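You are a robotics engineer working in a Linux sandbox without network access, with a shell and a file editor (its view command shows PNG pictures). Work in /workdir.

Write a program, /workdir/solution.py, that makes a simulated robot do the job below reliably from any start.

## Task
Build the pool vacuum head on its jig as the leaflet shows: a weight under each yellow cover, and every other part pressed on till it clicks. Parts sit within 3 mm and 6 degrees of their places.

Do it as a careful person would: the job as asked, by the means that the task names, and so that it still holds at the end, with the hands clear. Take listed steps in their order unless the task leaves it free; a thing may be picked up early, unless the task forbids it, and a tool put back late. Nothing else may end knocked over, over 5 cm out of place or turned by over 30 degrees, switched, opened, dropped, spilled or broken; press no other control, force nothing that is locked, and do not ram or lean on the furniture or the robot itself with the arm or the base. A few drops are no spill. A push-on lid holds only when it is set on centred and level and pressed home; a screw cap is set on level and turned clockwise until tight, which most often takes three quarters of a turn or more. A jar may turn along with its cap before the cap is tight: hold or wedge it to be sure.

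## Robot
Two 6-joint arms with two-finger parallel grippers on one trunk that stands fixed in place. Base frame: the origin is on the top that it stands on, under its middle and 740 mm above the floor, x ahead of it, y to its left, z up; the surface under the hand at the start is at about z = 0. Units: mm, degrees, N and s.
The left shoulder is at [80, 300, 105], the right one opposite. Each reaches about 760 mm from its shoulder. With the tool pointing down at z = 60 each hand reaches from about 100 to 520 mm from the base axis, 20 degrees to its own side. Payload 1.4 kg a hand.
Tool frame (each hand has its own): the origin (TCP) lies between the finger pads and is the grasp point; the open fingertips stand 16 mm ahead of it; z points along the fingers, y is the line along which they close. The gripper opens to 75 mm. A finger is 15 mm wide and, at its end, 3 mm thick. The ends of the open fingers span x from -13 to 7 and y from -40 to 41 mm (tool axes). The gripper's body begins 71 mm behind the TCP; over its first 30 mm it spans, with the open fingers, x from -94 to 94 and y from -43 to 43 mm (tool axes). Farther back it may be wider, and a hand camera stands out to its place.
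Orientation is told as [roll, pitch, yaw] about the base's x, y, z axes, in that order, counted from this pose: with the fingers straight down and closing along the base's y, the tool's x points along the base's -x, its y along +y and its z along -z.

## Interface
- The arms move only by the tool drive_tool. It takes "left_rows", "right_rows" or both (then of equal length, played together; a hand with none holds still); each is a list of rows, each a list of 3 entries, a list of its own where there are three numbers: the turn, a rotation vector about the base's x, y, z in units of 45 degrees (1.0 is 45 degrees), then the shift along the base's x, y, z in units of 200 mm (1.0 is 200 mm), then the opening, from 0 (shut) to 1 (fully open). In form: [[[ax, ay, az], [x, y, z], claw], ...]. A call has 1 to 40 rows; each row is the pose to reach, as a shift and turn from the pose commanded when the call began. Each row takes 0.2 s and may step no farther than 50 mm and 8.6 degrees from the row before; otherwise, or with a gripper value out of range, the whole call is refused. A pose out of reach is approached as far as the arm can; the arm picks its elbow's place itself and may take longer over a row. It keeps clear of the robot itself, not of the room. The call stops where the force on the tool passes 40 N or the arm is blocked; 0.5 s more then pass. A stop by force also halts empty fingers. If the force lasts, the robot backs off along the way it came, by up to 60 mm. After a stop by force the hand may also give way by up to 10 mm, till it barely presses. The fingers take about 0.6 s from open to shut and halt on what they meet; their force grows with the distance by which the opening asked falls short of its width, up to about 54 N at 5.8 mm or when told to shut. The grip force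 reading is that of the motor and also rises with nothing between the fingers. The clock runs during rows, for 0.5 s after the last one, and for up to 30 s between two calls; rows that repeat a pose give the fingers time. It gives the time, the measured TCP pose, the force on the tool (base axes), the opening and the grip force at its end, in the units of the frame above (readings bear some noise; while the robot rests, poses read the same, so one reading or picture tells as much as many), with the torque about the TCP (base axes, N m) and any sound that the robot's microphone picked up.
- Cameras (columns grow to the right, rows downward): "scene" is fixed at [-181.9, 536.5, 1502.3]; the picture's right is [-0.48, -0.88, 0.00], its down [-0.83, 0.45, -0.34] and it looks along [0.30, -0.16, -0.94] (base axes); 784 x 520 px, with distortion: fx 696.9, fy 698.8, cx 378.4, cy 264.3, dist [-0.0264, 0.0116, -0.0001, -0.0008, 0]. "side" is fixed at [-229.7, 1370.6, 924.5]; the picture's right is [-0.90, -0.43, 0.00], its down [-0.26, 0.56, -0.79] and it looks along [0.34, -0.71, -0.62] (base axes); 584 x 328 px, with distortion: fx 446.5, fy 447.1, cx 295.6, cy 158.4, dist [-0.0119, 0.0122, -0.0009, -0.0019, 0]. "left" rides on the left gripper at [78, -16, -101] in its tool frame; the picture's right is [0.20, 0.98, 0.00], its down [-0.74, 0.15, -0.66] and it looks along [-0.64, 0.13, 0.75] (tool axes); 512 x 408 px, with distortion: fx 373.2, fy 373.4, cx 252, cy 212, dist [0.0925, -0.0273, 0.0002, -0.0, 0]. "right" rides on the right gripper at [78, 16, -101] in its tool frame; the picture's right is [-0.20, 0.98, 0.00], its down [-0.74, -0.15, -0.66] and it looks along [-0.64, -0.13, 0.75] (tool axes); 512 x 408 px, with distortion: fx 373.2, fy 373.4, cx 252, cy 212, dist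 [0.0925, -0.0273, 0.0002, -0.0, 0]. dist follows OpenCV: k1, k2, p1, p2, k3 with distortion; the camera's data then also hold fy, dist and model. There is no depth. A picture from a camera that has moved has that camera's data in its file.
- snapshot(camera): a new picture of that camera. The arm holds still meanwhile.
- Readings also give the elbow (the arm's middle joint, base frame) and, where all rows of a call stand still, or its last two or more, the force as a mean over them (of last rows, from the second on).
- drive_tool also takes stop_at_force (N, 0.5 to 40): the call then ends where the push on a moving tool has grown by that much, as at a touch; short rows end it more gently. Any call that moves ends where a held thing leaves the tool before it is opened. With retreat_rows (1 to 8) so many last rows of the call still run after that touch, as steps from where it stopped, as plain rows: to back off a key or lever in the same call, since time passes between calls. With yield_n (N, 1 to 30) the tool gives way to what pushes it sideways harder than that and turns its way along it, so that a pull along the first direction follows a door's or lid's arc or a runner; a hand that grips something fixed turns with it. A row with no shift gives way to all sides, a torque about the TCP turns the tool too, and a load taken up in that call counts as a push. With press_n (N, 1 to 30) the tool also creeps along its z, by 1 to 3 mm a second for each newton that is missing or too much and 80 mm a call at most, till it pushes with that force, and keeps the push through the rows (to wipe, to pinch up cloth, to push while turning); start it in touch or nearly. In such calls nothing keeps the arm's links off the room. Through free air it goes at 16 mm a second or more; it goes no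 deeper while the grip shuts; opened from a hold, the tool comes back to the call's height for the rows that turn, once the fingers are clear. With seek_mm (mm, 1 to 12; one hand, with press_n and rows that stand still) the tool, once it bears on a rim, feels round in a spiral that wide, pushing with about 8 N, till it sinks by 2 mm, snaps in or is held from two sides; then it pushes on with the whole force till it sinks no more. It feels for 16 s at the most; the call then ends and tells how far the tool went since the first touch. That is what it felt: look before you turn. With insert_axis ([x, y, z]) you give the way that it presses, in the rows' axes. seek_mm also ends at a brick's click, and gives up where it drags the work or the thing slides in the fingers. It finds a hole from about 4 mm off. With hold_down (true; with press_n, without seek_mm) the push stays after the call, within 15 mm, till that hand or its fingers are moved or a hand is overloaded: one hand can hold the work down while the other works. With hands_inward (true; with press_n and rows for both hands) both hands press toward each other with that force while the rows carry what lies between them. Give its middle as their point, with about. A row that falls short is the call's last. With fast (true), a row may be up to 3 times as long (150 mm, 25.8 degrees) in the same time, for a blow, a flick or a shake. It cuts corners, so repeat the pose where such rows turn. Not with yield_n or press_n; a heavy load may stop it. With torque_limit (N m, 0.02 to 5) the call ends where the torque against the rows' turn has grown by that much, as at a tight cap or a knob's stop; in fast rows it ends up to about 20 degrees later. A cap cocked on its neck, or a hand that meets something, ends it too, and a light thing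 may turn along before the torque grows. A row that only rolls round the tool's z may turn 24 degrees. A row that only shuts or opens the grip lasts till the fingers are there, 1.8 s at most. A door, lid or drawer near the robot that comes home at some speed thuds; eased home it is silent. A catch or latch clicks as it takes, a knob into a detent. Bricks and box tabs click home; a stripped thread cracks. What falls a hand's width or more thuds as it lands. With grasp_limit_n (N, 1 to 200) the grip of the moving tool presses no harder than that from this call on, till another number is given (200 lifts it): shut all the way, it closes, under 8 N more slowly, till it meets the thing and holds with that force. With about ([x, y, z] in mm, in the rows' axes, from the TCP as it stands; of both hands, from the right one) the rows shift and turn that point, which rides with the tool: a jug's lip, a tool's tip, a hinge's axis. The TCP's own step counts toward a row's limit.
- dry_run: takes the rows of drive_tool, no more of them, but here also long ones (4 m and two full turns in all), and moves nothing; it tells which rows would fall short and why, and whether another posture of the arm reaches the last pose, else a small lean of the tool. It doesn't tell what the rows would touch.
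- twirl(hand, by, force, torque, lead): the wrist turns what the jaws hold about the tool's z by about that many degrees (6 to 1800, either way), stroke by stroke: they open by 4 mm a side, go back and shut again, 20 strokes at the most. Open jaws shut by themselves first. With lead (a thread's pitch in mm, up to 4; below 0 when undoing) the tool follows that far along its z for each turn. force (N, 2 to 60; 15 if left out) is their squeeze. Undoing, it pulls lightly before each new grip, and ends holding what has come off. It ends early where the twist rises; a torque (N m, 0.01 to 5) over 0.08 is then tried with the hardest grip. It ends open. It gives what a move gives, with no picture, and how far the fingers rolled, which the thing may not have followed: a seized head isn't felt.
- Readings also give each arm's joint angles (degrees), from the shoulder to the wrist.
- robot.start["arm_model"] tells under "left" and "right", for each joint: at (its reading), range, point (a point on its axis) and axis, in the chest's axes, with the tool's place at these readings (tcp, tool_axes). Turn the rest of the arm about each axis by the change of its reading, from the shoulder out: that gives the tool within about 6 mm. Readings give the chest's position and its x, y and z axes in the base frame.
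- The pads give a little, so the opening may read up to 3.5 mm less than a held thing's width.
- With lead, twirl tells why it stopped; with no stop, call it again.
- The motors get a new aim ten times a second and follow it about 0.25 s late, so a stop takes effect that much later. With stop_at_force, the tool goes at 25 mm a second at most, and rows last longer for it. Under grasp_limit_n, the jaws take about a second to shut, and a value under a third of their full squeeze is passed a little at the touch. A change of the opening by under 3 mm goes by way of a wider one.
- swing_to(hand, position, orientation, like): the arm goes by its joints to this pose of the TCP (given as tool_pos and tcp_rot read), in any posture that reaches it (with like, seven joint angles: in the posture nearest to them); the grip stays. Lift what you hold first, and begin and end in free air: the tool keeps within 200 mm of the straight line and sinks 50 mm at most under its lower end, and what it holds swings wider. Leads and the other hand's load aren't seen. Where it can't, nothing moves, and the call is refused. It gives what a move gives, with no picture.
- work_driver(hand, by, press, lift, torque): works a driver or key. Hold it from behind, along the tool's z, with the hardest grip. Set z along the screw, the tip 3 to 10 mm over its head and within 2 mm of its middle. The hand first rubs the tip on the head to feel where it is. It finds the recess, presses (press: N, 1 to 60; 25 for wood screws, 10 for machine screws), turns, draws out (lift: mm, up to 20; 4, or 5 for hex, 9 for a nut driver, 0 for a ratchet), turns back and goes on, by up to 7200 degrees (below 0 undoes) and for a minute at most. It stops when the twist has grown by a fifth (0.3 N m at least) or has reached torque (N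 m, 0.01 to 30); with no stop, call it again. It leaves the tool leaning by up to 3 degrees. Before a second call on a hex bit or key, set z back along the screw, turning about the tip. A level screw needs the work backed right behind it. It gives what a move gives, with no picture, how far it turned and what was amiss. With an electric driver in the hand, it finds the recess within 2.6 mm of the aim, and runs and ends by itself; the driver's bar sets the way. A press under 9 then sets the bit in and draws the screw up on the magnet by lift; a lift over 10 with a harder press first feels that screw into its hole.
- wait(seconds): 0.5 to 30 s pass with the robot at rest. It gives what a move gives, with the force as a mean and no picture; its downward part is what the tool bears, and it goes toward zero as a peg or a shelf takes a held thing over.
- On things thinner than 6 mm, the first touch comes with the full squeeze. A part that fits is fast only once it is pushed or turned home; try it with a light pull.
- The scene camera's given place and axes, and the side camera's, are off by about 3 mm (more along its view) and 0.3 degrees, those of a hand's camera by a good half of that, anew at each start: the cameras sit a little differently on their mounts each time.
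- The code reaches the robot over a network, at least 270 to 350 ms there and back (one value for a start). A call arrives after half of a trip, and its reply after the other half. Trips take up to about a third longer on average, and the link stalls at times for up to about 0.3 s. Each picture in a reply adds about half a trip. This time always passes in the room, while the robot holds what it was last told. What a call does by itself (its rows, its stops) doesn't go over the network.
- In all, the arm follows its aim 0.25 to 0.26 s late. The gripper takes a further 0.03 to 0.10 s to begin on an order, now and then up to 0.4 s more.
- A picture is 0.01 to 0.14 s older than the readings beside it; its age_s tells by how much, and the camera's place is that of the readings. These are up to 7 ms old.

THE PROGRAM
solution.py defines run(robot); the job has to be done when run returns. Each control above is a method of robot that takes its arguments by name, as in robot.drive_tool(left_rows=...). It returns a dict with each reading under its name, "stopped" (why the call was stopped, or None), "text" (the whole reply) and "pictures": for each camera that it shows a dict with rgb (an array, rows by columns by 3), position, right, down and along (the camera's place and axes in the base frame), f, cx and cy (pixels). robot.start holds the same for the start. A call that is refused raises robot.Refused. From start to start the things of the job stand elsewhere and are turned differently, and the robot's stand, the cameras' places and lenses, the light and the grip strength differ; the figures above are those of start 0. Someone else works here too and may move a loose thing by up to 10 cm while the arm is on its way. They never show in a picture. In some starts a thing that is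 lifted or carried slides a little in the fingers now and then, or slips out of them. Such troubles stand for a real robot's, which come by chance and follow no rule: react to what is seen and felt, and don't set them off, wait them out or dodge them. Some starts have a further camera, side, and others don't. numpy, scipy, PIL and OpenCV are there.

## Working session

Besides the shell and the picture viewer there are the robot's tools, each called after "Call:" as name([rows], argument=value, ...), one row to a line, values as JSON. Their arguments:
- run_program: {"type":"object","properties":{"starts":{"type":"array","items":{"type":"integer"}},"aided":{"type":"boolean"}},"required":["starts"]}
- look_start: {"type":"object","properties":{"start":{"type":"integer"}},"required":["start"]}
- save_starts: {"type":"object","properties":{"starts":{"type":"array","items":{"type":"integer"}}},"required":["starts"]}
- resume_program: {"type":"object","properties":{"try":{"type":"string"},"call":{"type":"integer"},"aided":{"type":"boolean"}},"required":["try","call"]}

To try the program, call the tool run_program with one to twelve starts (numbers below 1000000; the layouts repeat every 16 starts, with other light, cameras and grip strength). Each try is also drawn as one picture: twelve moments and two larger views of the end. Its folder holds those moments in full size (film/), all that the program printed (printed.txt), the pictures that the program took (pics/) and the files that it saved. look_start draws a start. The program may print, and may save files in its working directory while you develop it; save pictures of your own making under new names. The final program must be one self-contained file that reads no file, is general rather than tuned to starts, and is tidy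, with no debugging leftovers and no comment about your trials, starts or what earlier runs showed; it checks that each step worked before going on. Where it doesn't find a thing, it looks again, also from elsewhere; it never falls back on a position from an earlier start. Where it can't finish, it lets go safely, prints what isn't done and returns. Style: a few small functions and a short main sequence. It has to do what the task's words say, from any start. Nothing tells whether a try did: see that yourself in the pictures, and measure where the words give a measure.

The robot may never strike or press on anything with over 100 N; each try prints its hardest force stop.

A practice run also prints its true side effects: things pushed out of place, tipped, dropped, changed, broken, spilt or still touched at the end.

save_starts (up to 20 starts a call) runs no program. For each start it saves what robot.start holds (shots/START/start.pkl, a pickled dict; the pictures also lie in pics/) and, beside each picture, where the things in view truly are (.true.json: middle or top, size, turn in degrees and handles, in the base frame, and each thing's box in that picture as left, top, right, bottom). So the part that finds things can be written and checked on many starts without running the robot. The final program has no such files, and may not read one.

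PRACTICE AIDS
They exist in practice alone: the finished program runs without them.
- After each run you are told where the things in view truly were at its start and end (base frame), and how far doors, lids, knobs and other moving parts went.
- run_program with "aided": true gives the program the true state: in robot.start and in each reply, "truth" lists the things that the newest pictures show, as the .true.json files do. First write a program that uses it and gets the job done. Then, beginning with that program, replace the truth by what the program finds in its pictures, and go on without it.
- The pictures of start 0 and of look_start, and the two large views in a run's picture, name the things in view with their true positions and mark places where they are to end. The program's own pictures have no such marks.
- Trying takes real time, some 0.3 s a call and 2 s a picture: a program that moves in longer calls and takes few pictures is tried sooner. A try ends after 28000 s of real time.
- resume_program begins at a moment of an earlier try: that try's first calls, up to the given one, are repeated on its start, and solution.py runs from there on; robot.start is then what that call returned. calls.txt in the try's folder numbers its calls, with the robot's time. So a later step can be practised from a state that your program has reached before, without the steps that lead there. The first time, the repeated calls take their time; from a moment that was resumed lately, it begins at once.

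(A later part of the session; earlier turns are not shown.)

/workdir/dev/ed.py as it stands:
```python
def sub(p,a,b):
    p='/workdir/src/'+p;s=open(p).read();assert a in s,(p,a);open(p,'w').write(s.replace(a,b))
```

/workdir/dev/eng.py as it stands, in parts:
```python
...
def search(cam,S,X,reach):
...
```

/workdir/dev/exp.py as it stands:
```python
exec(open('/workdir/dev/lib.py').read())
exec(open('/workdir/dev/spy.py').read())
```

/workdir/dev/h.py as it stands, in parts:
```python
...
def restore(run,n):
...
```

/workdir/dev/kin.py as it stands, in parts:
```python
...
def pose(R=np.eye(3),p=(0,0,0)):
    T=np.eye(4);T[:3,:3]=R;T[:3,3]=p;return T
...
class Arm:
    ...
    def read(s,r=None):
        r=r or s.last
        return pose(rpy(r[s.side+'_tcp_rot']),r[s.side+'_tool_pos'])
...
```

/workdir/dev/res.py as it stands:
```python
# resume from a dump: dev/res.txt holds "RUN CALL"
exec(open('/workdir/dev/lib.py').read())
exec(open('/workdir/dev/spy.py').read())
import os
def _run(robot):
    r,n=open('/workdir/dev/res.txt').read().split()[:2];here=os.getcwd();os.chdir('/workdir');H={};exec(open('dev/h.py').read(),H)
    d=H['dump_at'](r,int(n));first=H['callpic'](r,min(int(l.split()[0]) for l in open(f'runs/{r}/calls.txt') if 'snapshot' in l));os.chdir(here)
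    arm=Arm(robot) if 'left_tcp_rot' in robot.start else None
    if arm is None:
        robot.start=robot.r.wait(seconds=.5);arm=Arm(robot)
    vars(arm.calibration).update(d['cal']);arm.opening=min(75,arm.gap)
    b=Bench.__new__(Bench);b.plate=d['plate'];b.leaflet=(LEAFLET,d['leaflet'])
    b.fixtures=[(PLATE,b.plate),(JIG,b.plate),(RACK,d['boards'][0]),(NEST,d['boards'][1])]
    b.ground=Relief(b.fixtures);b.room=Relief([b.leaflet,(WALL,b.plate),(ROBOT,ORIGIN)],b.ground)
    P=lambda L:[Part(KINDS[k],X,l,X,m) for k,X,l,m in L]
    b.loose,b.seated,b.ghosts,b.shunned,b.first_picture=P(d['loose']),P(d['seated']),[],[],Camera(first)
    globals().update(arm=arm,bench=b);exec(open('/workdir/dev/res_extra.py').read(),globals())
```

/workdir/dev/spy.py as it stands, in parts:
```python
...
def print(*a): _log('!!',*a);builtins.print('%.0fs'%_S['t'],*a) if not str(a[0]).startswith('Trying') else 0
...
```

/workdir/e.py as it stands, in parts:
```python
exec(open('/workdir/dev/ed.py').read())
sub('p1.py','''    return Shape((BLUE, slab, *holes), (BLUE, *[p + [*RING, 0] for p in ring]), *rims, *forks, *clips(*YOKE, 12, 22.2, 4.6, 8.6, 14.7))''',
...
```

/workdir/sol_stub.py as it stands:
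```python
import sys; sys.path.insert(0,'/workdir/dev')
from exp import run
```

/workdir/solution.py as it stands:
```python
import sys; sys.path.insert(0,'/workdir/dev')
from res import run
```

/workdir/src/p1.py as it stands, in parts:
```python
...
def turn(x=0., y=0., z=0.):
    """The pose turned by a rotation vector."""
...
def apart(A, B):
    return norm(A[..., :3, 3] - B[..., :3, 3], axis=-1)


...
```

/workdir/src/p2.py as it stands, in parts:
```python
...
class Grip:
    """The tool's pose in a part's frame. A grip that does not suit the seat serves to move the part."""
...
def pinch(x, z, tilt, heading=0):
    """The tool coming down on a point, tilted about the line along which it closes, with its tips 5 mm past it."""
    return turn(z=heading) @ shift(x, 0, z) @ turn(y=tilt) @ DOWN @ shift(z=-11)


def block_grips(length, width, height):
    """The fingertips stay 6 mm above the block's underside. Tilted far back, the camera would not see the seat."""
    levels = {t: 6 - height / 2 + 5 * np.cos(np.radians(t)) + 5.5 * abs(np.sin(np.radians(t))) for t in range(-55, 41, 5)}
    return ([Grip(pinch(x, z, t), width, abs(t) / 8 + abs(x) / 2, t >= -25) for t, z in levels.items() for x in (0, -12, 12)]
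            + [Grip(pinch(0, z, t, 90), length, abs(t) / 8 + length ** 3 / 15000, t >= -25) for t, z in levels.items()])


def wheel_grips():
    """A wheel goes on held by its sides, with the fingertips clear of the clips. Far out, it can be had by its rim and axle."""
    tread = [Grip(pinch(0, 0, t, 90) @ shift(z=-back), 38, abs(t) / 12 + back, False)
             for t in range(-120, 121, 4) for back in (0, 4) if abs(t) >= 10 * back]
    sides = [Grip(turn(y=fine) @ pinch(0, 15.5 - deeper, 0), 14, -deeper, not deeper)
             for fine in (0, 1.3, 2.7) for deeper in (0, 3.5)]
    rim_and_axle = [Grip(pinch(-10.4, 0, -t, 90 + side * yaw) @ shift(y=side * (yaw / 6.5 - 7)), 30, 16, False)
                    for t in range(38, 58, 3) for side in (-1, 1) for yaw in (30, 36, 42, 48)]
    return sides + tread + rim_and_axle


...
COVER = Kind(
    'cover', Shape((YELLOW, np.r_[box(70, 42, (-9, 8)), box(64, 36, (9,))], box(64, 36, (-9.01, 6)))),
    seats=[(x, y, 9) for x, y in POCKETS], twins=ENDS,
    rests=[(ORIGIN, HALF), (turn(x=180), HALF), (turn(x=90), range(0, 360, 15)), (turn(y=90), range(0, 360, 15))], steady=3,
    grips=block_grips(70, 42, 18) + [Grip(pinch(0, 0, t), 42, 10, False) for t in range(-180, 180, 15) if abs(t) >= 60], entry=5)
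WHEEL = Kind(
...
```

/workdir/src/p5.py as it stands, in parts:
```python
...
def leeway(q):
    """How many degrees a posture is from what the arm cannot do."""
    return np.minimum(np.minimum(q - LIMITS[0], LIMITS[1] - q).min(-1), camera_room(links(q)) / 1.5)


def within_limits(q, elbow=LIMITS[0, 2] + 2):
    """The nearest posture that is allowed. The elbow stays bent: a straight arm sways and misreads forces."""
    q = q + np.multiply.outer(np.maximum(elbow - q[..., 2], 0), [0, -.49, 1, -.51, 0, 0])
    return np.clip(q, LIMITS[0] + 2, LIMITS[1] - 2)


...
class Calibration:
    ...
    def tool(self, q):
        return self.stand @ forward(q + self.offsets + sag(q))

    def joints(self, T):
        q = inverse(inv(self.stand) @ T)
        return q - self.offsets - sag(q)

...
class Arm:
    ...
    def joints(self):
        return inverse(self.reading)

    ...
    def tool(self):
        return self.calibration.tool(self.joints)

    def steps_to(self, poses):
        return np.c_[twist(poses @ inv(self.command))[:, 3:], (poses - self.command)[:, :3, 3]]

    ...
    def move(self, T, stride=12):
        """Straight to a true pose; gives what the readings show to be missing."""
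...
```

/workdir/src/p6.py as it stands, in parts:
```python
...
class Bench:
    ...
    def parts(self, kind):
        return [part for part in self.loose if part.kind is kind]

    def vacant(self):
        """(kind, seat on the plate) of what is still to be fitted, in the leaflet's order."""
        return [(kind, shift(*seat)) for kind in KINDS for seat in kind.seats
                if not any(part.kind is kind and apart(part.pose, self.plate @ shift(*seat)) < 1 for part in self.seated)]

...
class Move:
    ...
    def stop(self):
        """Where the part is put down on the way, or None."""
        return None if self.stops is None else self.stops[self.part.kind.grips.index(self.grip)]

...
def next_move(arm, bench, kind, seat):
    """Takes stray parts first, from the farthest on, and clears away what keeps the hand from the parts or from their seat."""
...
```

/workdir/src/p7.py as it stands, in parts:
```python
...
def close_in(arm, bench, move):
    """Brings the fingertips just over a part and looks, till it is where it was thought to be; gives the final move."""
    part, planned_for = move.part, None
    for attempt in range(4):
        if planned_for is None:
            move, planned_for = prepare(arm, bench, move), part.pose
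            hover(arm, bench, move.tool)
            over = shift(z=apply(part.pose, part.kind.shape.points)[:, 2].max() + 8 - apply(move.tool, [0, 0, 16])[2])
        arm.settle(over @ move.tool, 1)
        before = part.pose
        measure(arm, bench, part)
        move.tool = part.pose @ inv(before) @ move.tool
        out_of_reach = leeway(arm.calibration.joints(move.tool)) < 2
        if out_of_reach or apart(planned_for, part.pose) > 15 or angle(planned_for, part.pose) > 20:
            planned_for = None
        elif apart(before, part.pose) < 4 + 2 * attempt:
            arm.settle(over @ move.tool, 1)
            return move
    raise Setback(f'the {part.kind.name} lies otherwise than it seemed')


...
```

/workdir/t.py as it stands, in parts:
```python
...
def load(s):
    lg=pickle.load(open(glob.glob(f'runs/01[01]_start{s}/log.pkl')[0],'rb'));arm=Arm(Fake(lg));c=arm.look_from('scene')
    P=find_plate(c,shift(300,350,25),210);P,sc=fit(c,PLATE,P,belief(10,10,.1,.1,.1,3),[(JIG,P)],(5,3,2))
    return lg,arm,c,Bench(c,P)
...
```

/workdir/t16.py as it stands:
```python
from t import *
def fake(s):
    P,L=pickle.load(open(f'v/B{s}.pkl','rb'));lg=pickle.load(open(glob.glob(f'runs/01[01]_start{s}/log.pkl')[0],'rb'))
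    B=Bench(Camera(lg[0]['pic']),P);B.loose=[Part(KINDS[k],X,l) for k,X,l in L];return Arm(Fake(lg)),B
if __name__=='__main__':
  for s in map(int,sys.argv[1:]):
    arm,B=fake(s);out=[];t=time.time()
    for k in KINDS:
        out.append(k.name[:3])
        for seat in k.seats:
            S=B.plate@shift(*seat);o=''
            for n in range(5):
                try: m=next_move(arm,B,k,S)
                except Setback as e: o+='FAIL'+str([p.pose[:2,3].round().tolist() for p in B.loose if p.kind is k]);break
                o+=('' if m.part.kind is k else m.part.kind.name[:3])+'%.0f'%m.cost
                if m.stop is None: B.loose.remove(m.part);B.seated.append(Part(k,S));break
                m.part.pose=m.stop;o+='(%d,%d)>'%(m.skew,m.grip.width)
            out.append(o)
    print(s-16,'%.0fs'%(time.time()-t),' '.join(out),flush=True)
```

```bash
cd /workdir; d=$(ls -d runs/* | tail -1); grep -v "m_whe\|look x" $d/out.txt | cut -c1-170
```

```text
depth 0 wheel at [620. 715.  16.] like 0.69 cost 53 w 30 skew [ 0. -0.  0.] q [-39.  64.  45.  17.  84.   9. opening 54.0
   shot 13 down gap 54.0 F 0.1 [-5.  -1.6 20.3] [ 0.49 -0.58 -0.65] 0.81 tipface 4.5 q2 36
   shot 15 shut gap 27.6 F 58.8 [-7.8 -3.  20.4] [ 0.5  -0.57 -0.65] 0.80 tipface 5.1 q2 37
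   shot 17 open gap 50.0 F 0.0 [-5.6 -2.9 20.8] [ 0.49 -0.57 -0.65] 0.81 tipface 4.4 q2 36
depth 0 wheel at [621. 715.  16.] like 0.69 cost 55 w 30 skew [ 0. -0.  0.] q [-39.  65.  44.  18.  83.   9. opening 54.0
   shot 30 down gap 54.3 F 0.0 [-6.4 -0.6 20.2] [ 0.5  -0.58 -0.64] 0.81 tipface 5.8 q2 35
   shot 32 shut gap 27.5 F 58.7 [-6.  -2.7 20.5] [ 0.49 -0.6  -0.63] 0.79 tipface 4.7 q2 34
   shot 34 open gap 49.5 F 0.1 [-6.3 -2.9 20.4] [ 0.49 -0.6  -0.63] 0.83 tipface 4.7 q2 34
depth 0 wheel at [622. 714.  17.] like 0.69 cost 58 w 30 skew [ 0. -0.  8.] q [-40.  63.  49.  12.  81.  15. opening 42.0
   shot 45 down gap 41.8 F 0.0 [-6.4 -3.2 19.5] [ 0.54 -0.56 -0.63] 0.79 tipface 3.7 q2 41
   shot 47 shut gap 27.6 F 59.1 [-5.7 -3.3 19.5] [ 0.54 -0.55 -0.64] 0.82 tipface 3.3 q2 41
   shot 49 open gap 50.1 F 0.0 [-4.7 -2.9 19.4] [ 0.53 -0.55 -0.64] 0.80 tipface 2.9 q2 41
depth 0 wheel at [624. 713.  16.] like 0.69 cost 55 w 30 skew [ 0. -0.  0.] q [-38.  65.  43.  18.  84.  10. opening 54.0
   shot 58 down gap 54.0 F 0.0 [-7.5 -1.1 18.8] [ 0.5  -0.58 -0.65] 0.82 tipface 5.1 q2 34
   shot 60 shut gap 27.8 F 59.2 [-7.  -2.7 19. ] [ 0.49 -0.6  -0.63] 0.80 tipface 4.2 q2 33
   shot 62 open gap 49.6 F 0.0 [-8.2 -3.1 18.8] [ 0.49 -0.61 -0.63] 0.83 tipface 4.5 q2 34
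depth 0 wheel at [626. 712.  17.] like 0.69 cost 58 w 30 skew [ 0. -0.  0.] q [-38.  65.  44.  17.  86.  10. opening 54.0
   shot 73 down gap 53.6 F 0.0 [-5.4 -1.1 19.5] [ 0.48 -0.6  -0.64] 0.83 tipface 4.7 q2 34
   shot 75 shut gap 27.7 F 59.1 [-8.2 -2.8 18.8] [ 0.48 -0.59 -0.65] 0.81 tipface 4.5 q2 34
   shot 77 open gap 50.1 F 0.0 [-8.1 -3.  18.4] [ 0.49 -0.59 -0.64] 0.82 tipface 4.1 q2 34
depth 0 wheel at [626. 713.  17.] like 0.69 cost 60 w 30 skew [ 0. -0. -8.] q [-37.  66.  41.  19.  86.   7. opening 58.0
   shot 86 down gap 58.1 F 0.1 [-6.4 -0.7 19.8] [ 0.45 -0.62 -0.64] 0.82 tipface 5.7 q2 32
   shot 88 shut gap 27.8 F 59.2 [-7.9 -2.6 19.7] [ 0.45 -0.62 -0.64] 0.80 tipface 5.2 q2 32
   shot 90 open gap 49.8 F 0.0 [-7.5 -2.6 19.8] [ 0.45 -0.62 -0.64] 0.83 tipface 5.1 q2 31
depth -2 wheel at [628. 711.  17.] like 0.69 cost 63 w 30 skew [ 0. -0. -8.] q [-40.  66.  43.  16.  79.  15. opening 42.0
   shot 99 down gap 41.6 F 0.1 [-7.5 -1.1 20.7] [ 0.54 -0.61 -0.58] 0.83 tipface 6.7 q2 37
   shot 101 shut gap 27.5 F 59.4 [-9.6 -2.6 19.9] [ 0.54 -0.62 -0.57] 0.84 tipface 6.5 q2 37
   shot 103 open gap 50.6 F 0.0 [-7.7 -1.9 19.8] [ 0.54 -0.62 -0.57] 0.83 tipface 5.9 q2 35
depth -2 wheel at [629. 711.  17.] like 0.69 cost 60 w 30 skew [ 0. -0. -8.] q [-39.  65.  45.  15.  83.  13. opening 58.0
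   shot 115 down gap 58.3 F 0.1 [-7.4 -1.5 20.4] [ 0.51 -0.61 -0.6 ] 0.84 tipface 6.2 q2 38
   shot 117 shut gap 27.7 F 58.8 [-10.3  -2.6  19. ] [ 0.5  -0.62 -0.6 ] 0.80 tipface 6.2 q2 39
   shot 119 open gap 50.0 F 0.0 [-10.1   1.3  19.1] [ 0.5  -0.63 -0.59] 0.85 tipface 8.6 q2 39
depth -3 wheel at [630. 711.  17.] like 0.69 cost 59 w 30 skew [ 0. -0.  0.] q [-36.  65.  43.  17.  90.  10. opening 54.0
   shot 131 down gap 54.0 F 0.1 [-6.3 -1.4 21.9] [ 0.46 -0.59 -0.66] 0.83 tipface 6.4 q2 35
   shot 133 shut gap 27.7 F 59.5 [-9.7 -2.7 20.8] [ 0.46 -0.6  -0.65] 0.85 tipface 6.6 q2 35
   shot 135 open gap 50.2 F 0.1 [-8.3 -2.6 21.9] [ 0.46 -0.6  -0.65] 0.86 tipface 6.8 q2 35
depth 1.5 wheel at [632. 709.  16.] like 0.69 cost 57 w 30 skew [ 0. -0.  0.] q [-39.  67.  42.  16.  78.  13. opening 46.0
   shot 145 down gap 46.0 F 0.0 [-7.5 -1.4 17.2] [ 0.5  -0.67 -0.54] 0.85 tipface 5.0 q2 34
   shot 147 shut gap 27.9 F 58.9 [-10.9  -2.   17.3] [ 0.51 -0.68 -0.53] 0.81 tipface 6.4 q2 34
   shot 149 open gap 49.9 F 0.0 [-9.1  1.6 19.1] [ 0.5  -0.73 -0.47] 0.87 tipface 9.5 q2 33
depth 1.5 wheel at [632. 710.  17.] like 0.69 cost 108 w 30 skew [ 0. -0.  0.] q [-39.  63.  51.   8.  83.  25 opening 35.0
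   shot 161 down gap 35.2 F 0.0 [-5.4 -5.4 18.4] [ 0.56 -0.59 -0.58] 0.86 tipface 1.5 q2 44
   shot 163 shut gap 27.2 F 56.8 [-11.8  -1.8  22.4] [ 0.35 -0.68 -0.65] 0.80 tipface 8.9 q2 44
   shot 165 open gap 49.8 F 0.2 [-9.   6.4 19. ] [ 0.67 -0.61 -0.43] 0.14 tipface 11.4 q2 44
real 13:46:16 13:51:00
```

```bash
cd /workdir; python - <<'EOF'
exec(open('/workdir/dev/ed.py').read())
sub('p7.py',"""        out_of_reach = leeway(arm.calibration.joints(move.tool)) < 2
        if out_of_reach or apart(""","""        if not arm.reaches(move.tool) or apart(""")
sub('p5.py',"""    def steps_to(self, poses):""","""    def reaches(self, T):
        return apart(self.calibration.tool(within_limits(self.calibration.joints(T))), T) < 1.5

    def steps_to(self, poses):""")
sub('p2.py',"""def wheel_grips():""","""def cover_grips():
    \"\"\"A cover that is not upright is taken from any side, or by the wall that lies on top.\"\"\"
    any_side = [Grip(pinch(0, 0, t), 42, 10, False) for t in range(-180, 180, 15) if abs(t) >= 60]
    by_wall = [Grip(turn(x=90) @ pinch(0, 15, t), 18, 10, False) for t in range(-60, 61, 15)]
    return block_grips(70, 42, 18) + any_side + by_wall


def wheel_grips():""")
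sub('p2.py',"grips=block_grips(70, 42, 18) + [Grip(pinch(0, 0, t), 42, 10, False) for t in range(-180, 180, 15) if abs(t) >= 60], entry=5)","grips=cover_grips(), entry=5)")
EOF
cat > t63.py <<'EOF'
exec(open('dev/h.py').read())
a,b=restore('034_start167',314);kind,seat=b.vacant()[0];seat=b.plate@seat
def show(m): print(m.part.kind.name,m.part.pose[:3,3].round(),m.part.pose[2,:3].round(1),'cost %.0f'%m.cost,'w',m.grip.width,m.skew.round(),a.calibration.joints(m.tool).round(),None if m.stop is None else (m.stop[:3,3].round(),m.stop[2,:3].round(1)))
for k in range(4):
    t=time.time();m=next_move(a,b,kind,seat);show(m);print(time.time()-t, a.reaches(m.tool),apart(a.calibration.tool(a.calibration.joints(m.tool)),m.tool))
    if m.stop is None: break
    m.part.pose=m.stop
# the cover as it was last seen before it was tipped
a,b=restore('034_start167',290);X=pickle.load(open('runs/034_start167/f0303.pkl','rb'))[3][0][2]
for n in (293,297,301,303):
    b.parts(COVER)[0].pose=pickle.load(open(f'runs/034_start167/f{n:04d}.pkl','rb'))[3][0][2];show(next_move(a,b,kind,seat))
EOF
python t63.py
```

```text
cover [471. -62.  21.] [-0.  1. -0.] cost 93 w 18 [-0. -0. 13.] [ 34.  54.  48.  58.  46. -69.] (array([345.,   5.,  21.]), array([0., 1., 0.]))
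9.75092887878418 True 0.3068312719085546
cover [345.   5.  21.] [0. 1. 0.] cost 51 w 70 [0. 0. 0.] [ 45.   3. 141. -23.  77. -11.] (array([275.,  24.,   9.]), array([0., 0., 1.]))
1.3478467464447021 True 0.2788078208975416
cover [275.  24.   9.] [0. 0. 1.] cost 3 w 42 [ 0. -0.  0.] [55. 29. 90. 57. 89.  7.] None
0.1274714469909668 True 0.344362768046356
cover [469. -61.  10.] [-0.  -0.1  1. ] cost 24 w 42 [-0. -0.  0.] [33. 66. 31. 74. 69. 88.] None
cover [471. -64.   7.] [-0.  -0.1  1. ] cost 19 w 42 [-0. -0.  0.] [33. 65. 35. 71. 67. 89.] None
cover [477. -68.  11.] [-0.  -0.1  1. ] cost 32 w 70 [-0. -0.  0.] [45. 48. 60. 39. 95. 11.] None
cover [476. -68.  13.] [-0.  -0.1  1. ] cost 32 w 70 [-0. -0.  0.] [45. 49. 58. 41. 96. 10.] None
```

```bash
cd /workdir; cat t31.py; for f in $(ls -d runs/02[6-9]*/out.txt runs/034*/out.txt); do s=${f#*start}; s=${s%/*}; grep "picked [a-z]* at\|picked hose" $f | awk -v L=$((s%16)) -v s=$s '{print L, s, $0}'; done | python -c "
import sys,re
rows=[]
for l in sys.stdin:
    m=re.search(r'^(\d+) (\d+) +picked (.*?) at \[(.*?)\].*cost (\d+) w (\d+) skew \[(.*?)\] q \[(.*?)\]',l)
    if not m: continue
    p=[float(x) for x in m[4].split()];r=((p[0]-60)**2+(p[1]-300)**2)**.5
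    if r>585: rows.append((int(m[1]),m[3],round(p[0]/40),round(p[1]/40),m[2],p,round(r),m[5],m[6],[int(float(x)) for x in m[7].split()],[int(float(x)) for x in m[8].split()]))
for r in sorted(rows): print(r[0],r[1],*r[4:])
"
```

```text
from t16 import *
def true_bench(s,rng=None):
    arm,B=fake(s);T=json.load(open(f'shots/{s-16}/pics/000_scene.true.json'));T=T if isinstance(T,list) else T['things']
    C=np.array([t['centre'][:2] for t in T if 'wheel' in t['name'] or 'weight' in t['name']],float);pairs=[]
    for p in B.loose:
        d=norm(C-p.pose[:2,3],axis=1)
        if d.min()<32 and p.kind in KINDS[:3]: pairs.append((p.pose[:2,3],C[d.argmin()]))
    a,b=map(np.array,zip(*pairs));z=lambda v:(v-v.mean(0))@[1,1j];th=np.degrees(np.angle((z(b)*z(a).conj()).sum()))
    M=shift(*a.mean(0))@turn(z=-th)@shift(*-b.mean(0))
    e=Calibration.USUAL.copy()
    if rng: e+=rng.normal(size=17)*Calibration.SPREAD*np.r_[.3,.3,.5,.5,.5,0,np.ones(11)]
    arm.calibration=Calibration(e);arm.calibration.stand=M@arm.calibration.stand
    return arm,B
def dry(arm,B):
    out=[]
    for k in KINDS:
        out.append(k.name[:3])
        for seat in k.seats:
            S=B.plate@shift(*seat);o=''
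            for n in range(6*bool(B.parts(k))):
                m=next_move(arm,B,k,S)
                if m.cost==np.inf: o+='FAIL'+str([p.pose[:2,3].round().tolist() for p in B.loose if p.kind is k]);break
                o+=('' if m.part.kind is k else m.part.kind.name[:3])+'%.0f'%m.cost;j3=arm.calibration.joints(m.tool)[2]
                if j3<42: o+='[J%d]'%j3
                if (m.tool@MOUNT)[2,2]>-.53:
                    try: q=viewpoint(arm,B,m.part.pose[:3,3],150+1.7*m.part.kind.shape.radius);el=np.degrees(np.arcsin(-(forward(q)@MOUNT)[2,2]));o+='<e%d,J%d>'%(el,q[2]) if el<45 or q[2]<45 else ''
                    except Setback: o+='NOVIEW'
                if m.stop is None: B.loose.remove(m.part);B.seated.append(Part(k,S));break
                m.part.pose=m.stop;o+='(%d%s,%d)>'%(m.skew[2],'L'*bool(m.skew[0]),m.grip.width)
            out.append(o)
    return ' '.join(out)
if __name__=='__main__':
  for s in map(int,sys.argv[1:]):
    t=time.time();o=dry(*true_bench(s%100,np.random.default_rng(s) if s>100 else None));print(s%100-16,'%.0fs'%(time.time()-t),o,flush=True)
0 handle 160 [462.0, 757.0, 68.0] 609 37 28 [0, 0, 0] [-49, 41, 59, 30, 90, 0]
1 weight 3201 [585.0, -32.0, 6.0] 621 30 28 [0, 0, 0] [36, 56, 53, 30, 109, 21]
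1 weight 3217 [589.0, -37.0, 6.0] 627 30 28 [0, 0, 0] [36, 58, 50, 31, 109, 21]
1 weight 65 [592.0, -38.0, 7.0] 630 30 28 [0, 0, 0] [36, 59, 48, 32, 109, 22]
1 wheel 3201 [385.0, 828.0, 17.0] 620 5 14 [0, 0, 0] [-60, 48, 66, 21, 85, 2]
1 wheel 3217 [397.0, 826.0, 19.0] 625 5 14 [0, 0, 0] [-59, 50, 61, 25, 87, 3]
1 wheel 65 [390.0, 822.0, 18.0] 618 5 14 [0, 0, 0] [-59, 48, 66, 23, 86, 3]
1 wheel 3201 [483.0, 820.0, 18.0] 670 8 14 [0, 0, 0] [-57, 60, 49, 22, 64, -28]
1 wheel 3217 [494.0, 817.0, 18.0] 675 8 14 [0, 0, 0] [-56, 62, 45, 24, 64, -28]
1 wheel 65 [487.0, 816.0, 18.0] 670 8 14 [0, 0, 0] [-56, 59, 50, 22, 64, -28]
1 wheel 3201 [634.0, 651.0, 17.0] 673 47 38 [0, 0, 8] [-34, 63, 44, 24, 73, -25]
1 wheel 3217 [646.0, 645.0, 18.0] 680 47 38 [0, 0, 8] [-33, 66, 38, 27, 74, -24]
1 wheel 65 [641.0, 643.0, 18.0] 675 47 38 [0, 0, 8] [-34, 63, 45, 23, 74, -24]
1 wheel 49 [623.0, 708.0, 18.0] 695 50 30 [0, 0, 0] [-36, 63, 47, 16, 91, 8]
1 wheel 65 [622.0, 709.0, 18.0] 695 53 30 [0, 0, 0] [-40, 62, 50, 12, 80, 16]
2 weight 50 [607.0, 18.0, 8.0] 615 31 28 [0, 0, 0] [36, 65, 36, 46, 131, 46]
2 wheel 50 [386.0, 804.0, 19.0] 600 27 38 [0, 0, 0] [-58, 54, 54, 36, 84, -8]
2 wheel 50 [488.0, 806.0, 18.0] 663 31 38 [0, 0, 0] [-54, 63, 44, 28, 66, -42]
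3 handle 99 [501.0, 695.0, 16.0] 592 71 28 [0, 0, 0] [-50, 55, 53, 43, 56, -44]
3 wheel 99 [531.0, 772.0, 14.0] 667 91 38 [0, 0, 0] [-40, 61, 50, 19, 120, 44]
4 wheel 164 [358.0, 816.0, 20.0] 596 7 14 [0, 0, 0] [-56, 48, 63, 31, 105, 10]
4 wheel 164 [495.0, 743.0, 18.0] 621 6 14 [0, 0, 0] [-40, 49, 65, 21, 110, 11]
6 handle 54 [415.0, 816.0, 69.0] 626 36 28 [0, 0, 0] [-57, 48, 48, 35, 81, -7]
6 weight 54 [611.0, -11.0, 8.0] 633 31 28 [0, 0, 0] [26, 59, 47, 32, 72, -19]
6 wheel 54 [584.0, 669.0, 19.0] 641 13 14 [0, 0, 0] [-33, 56, 49, 32, 98, 3]
6 wheel 54 [602.0, 754.0, 19.0] 707 37 14 [-10, -16, 0] [-41, 65, 42, 17, 91, 28]
7 wheel 71 [571.0, 615.0, 18.0] 600 6 14 [0, 0, 0] [-41, 52, 59, 32, 55, -31]
8 wheel 168 [429.0, 805.0, 18.0] 625 8 14 [0, 0, 0] [-61, 53, 59, 25, 62, -19]
8 wheel 168 [527.0, 706.0, 18.0] 619 26 14 [3, -10, 0] [-30, 66, 35, 57, 114, -106]
8 wheel 168 [589.0, 598.0, 16.0] 607 30 38 [0, 0, 0] [-33, 62, 38, 47, 81, 17]
9 cover 57 [590.0, 37.0, 9.0] 592 54 70 [0, 0, 0] [34, 59, 46, 46, 126, 47]
9 handle 169 [488.0, 699.0, 68.0] 585 35 28 [0, 0, 0] [-41, 36, 67, 28, 100, 8]
9 handle 57 [497.0, 702.0, 67.0] 594 35 28 [0, 0, 0] [-40, 39, 63, 30, 100, 9]
9 wheel 169 [287.0, 840.0, 21.0] 586 27 14 [6, -8, 0] [-56, 55, 54, 43, 137, 60]
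9 wheel 57 [294.0, 845.0, 18.0] 593 20 14 [0, 0, 0] [-51, 77, 17, 79, 131, -109]
9 wheel 169 [509.0, 777.0, 19.0] 655 30 14 [-9, -3, 0] [-57, 67, 35, 34, 51, -15]
9 wheel 57 [514.0, 781.0, 18.0] 661 26 14 [0, 0, -8] [-55, 71, 26, 40, 53, -27]
10 wheel 58 [380.0, 842.0, 19.0] 629 8 14 [0, 0, 0] [-59, 52, 58, 28, 96, 13]
10 wheel 58 [528.0, 684.0, 18.0] 605 25 38 [0, 0, 0] [-44, 54, 54, 34, 70, -24]
11 weight 59 [586.0, 41.0, 7.0] 586 31 28 [0, 0, 0] [33, 52, 60, 34, 122, 38]
11 wheel 171 [387.0, 795.0, 19.0] 593 7 14 [0, 0, 0] [-66, 54, 53, 43, 49, -56]
11 wheel 59 [397.0, 784.0, 17.0] 590 9 14 [0, 0, 0] [-64, 50, 63, 34, 51, -52]
11 wheel 171 [580.0, 614.0, 18.0] 607 9 14 [0, 0, 0] [-42, 56, 53, 36, 47, -38]
11 wheel 59 [592.0, 602.0, 16.0] 612 7 14 [0, 0, 0] [-40, 57, 52, 35, 47, -36]
12 wheel 172 [477.0, 819.0, 18.0] 666 6 14 [0, 0, 0] [-54, 55, 57, 16, 79, -3]
12 wheel 172 [553.0, 715.0, 18.0] 644 28 38 [0, 0, 0] [-41, 63, 39, 36, 86, -4]
13 handle 93 [465.0, 755.0, 67.0] 609 35 28 [0, 0, 0] [-48, 42, 58, 31, 90, 0]
13 wheel 77 [317.0, 869.0, 18.0] 624 8 14 [0, 0, 0] [-74, 51, 65, 18, 55, -24]
13 wheel 93 [316.0, 873.0, 19.0] 628 7 14 [0, 0, 0] [-75, 54, 59, 24, 56, -24]
14 cover 174 [586.0, -28.0, 8.0] 620 52 70 [0, 0, 0] [34, 57, 50, 34, 100, 12]
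14 cover 62 [595.0, -32.0, 9.0] 630 52 70 [0, 0, 0] [34, 61, 43, 37, 101, 12]
14 hose cuff 174 [590.0, 643.0, 33.0] 631 13 38 [0, 0, 0] [-34, 49, 62, 20, 84, -5]
14 hose cuff 62 [595.0, 640.0, 33.0] 634 13 38 [0, 0, 0] [-33, 49, 62, 18, 85, -4]
14 wheel 174 [287.0, 840.0, 19.0] 586 5 14 [0, 0, 0] [-65, 48, 62, 36, 104, 28]
```

```bash
cd /workdir; cp sol_stub.py solution.py
```

```text
(no output)
```

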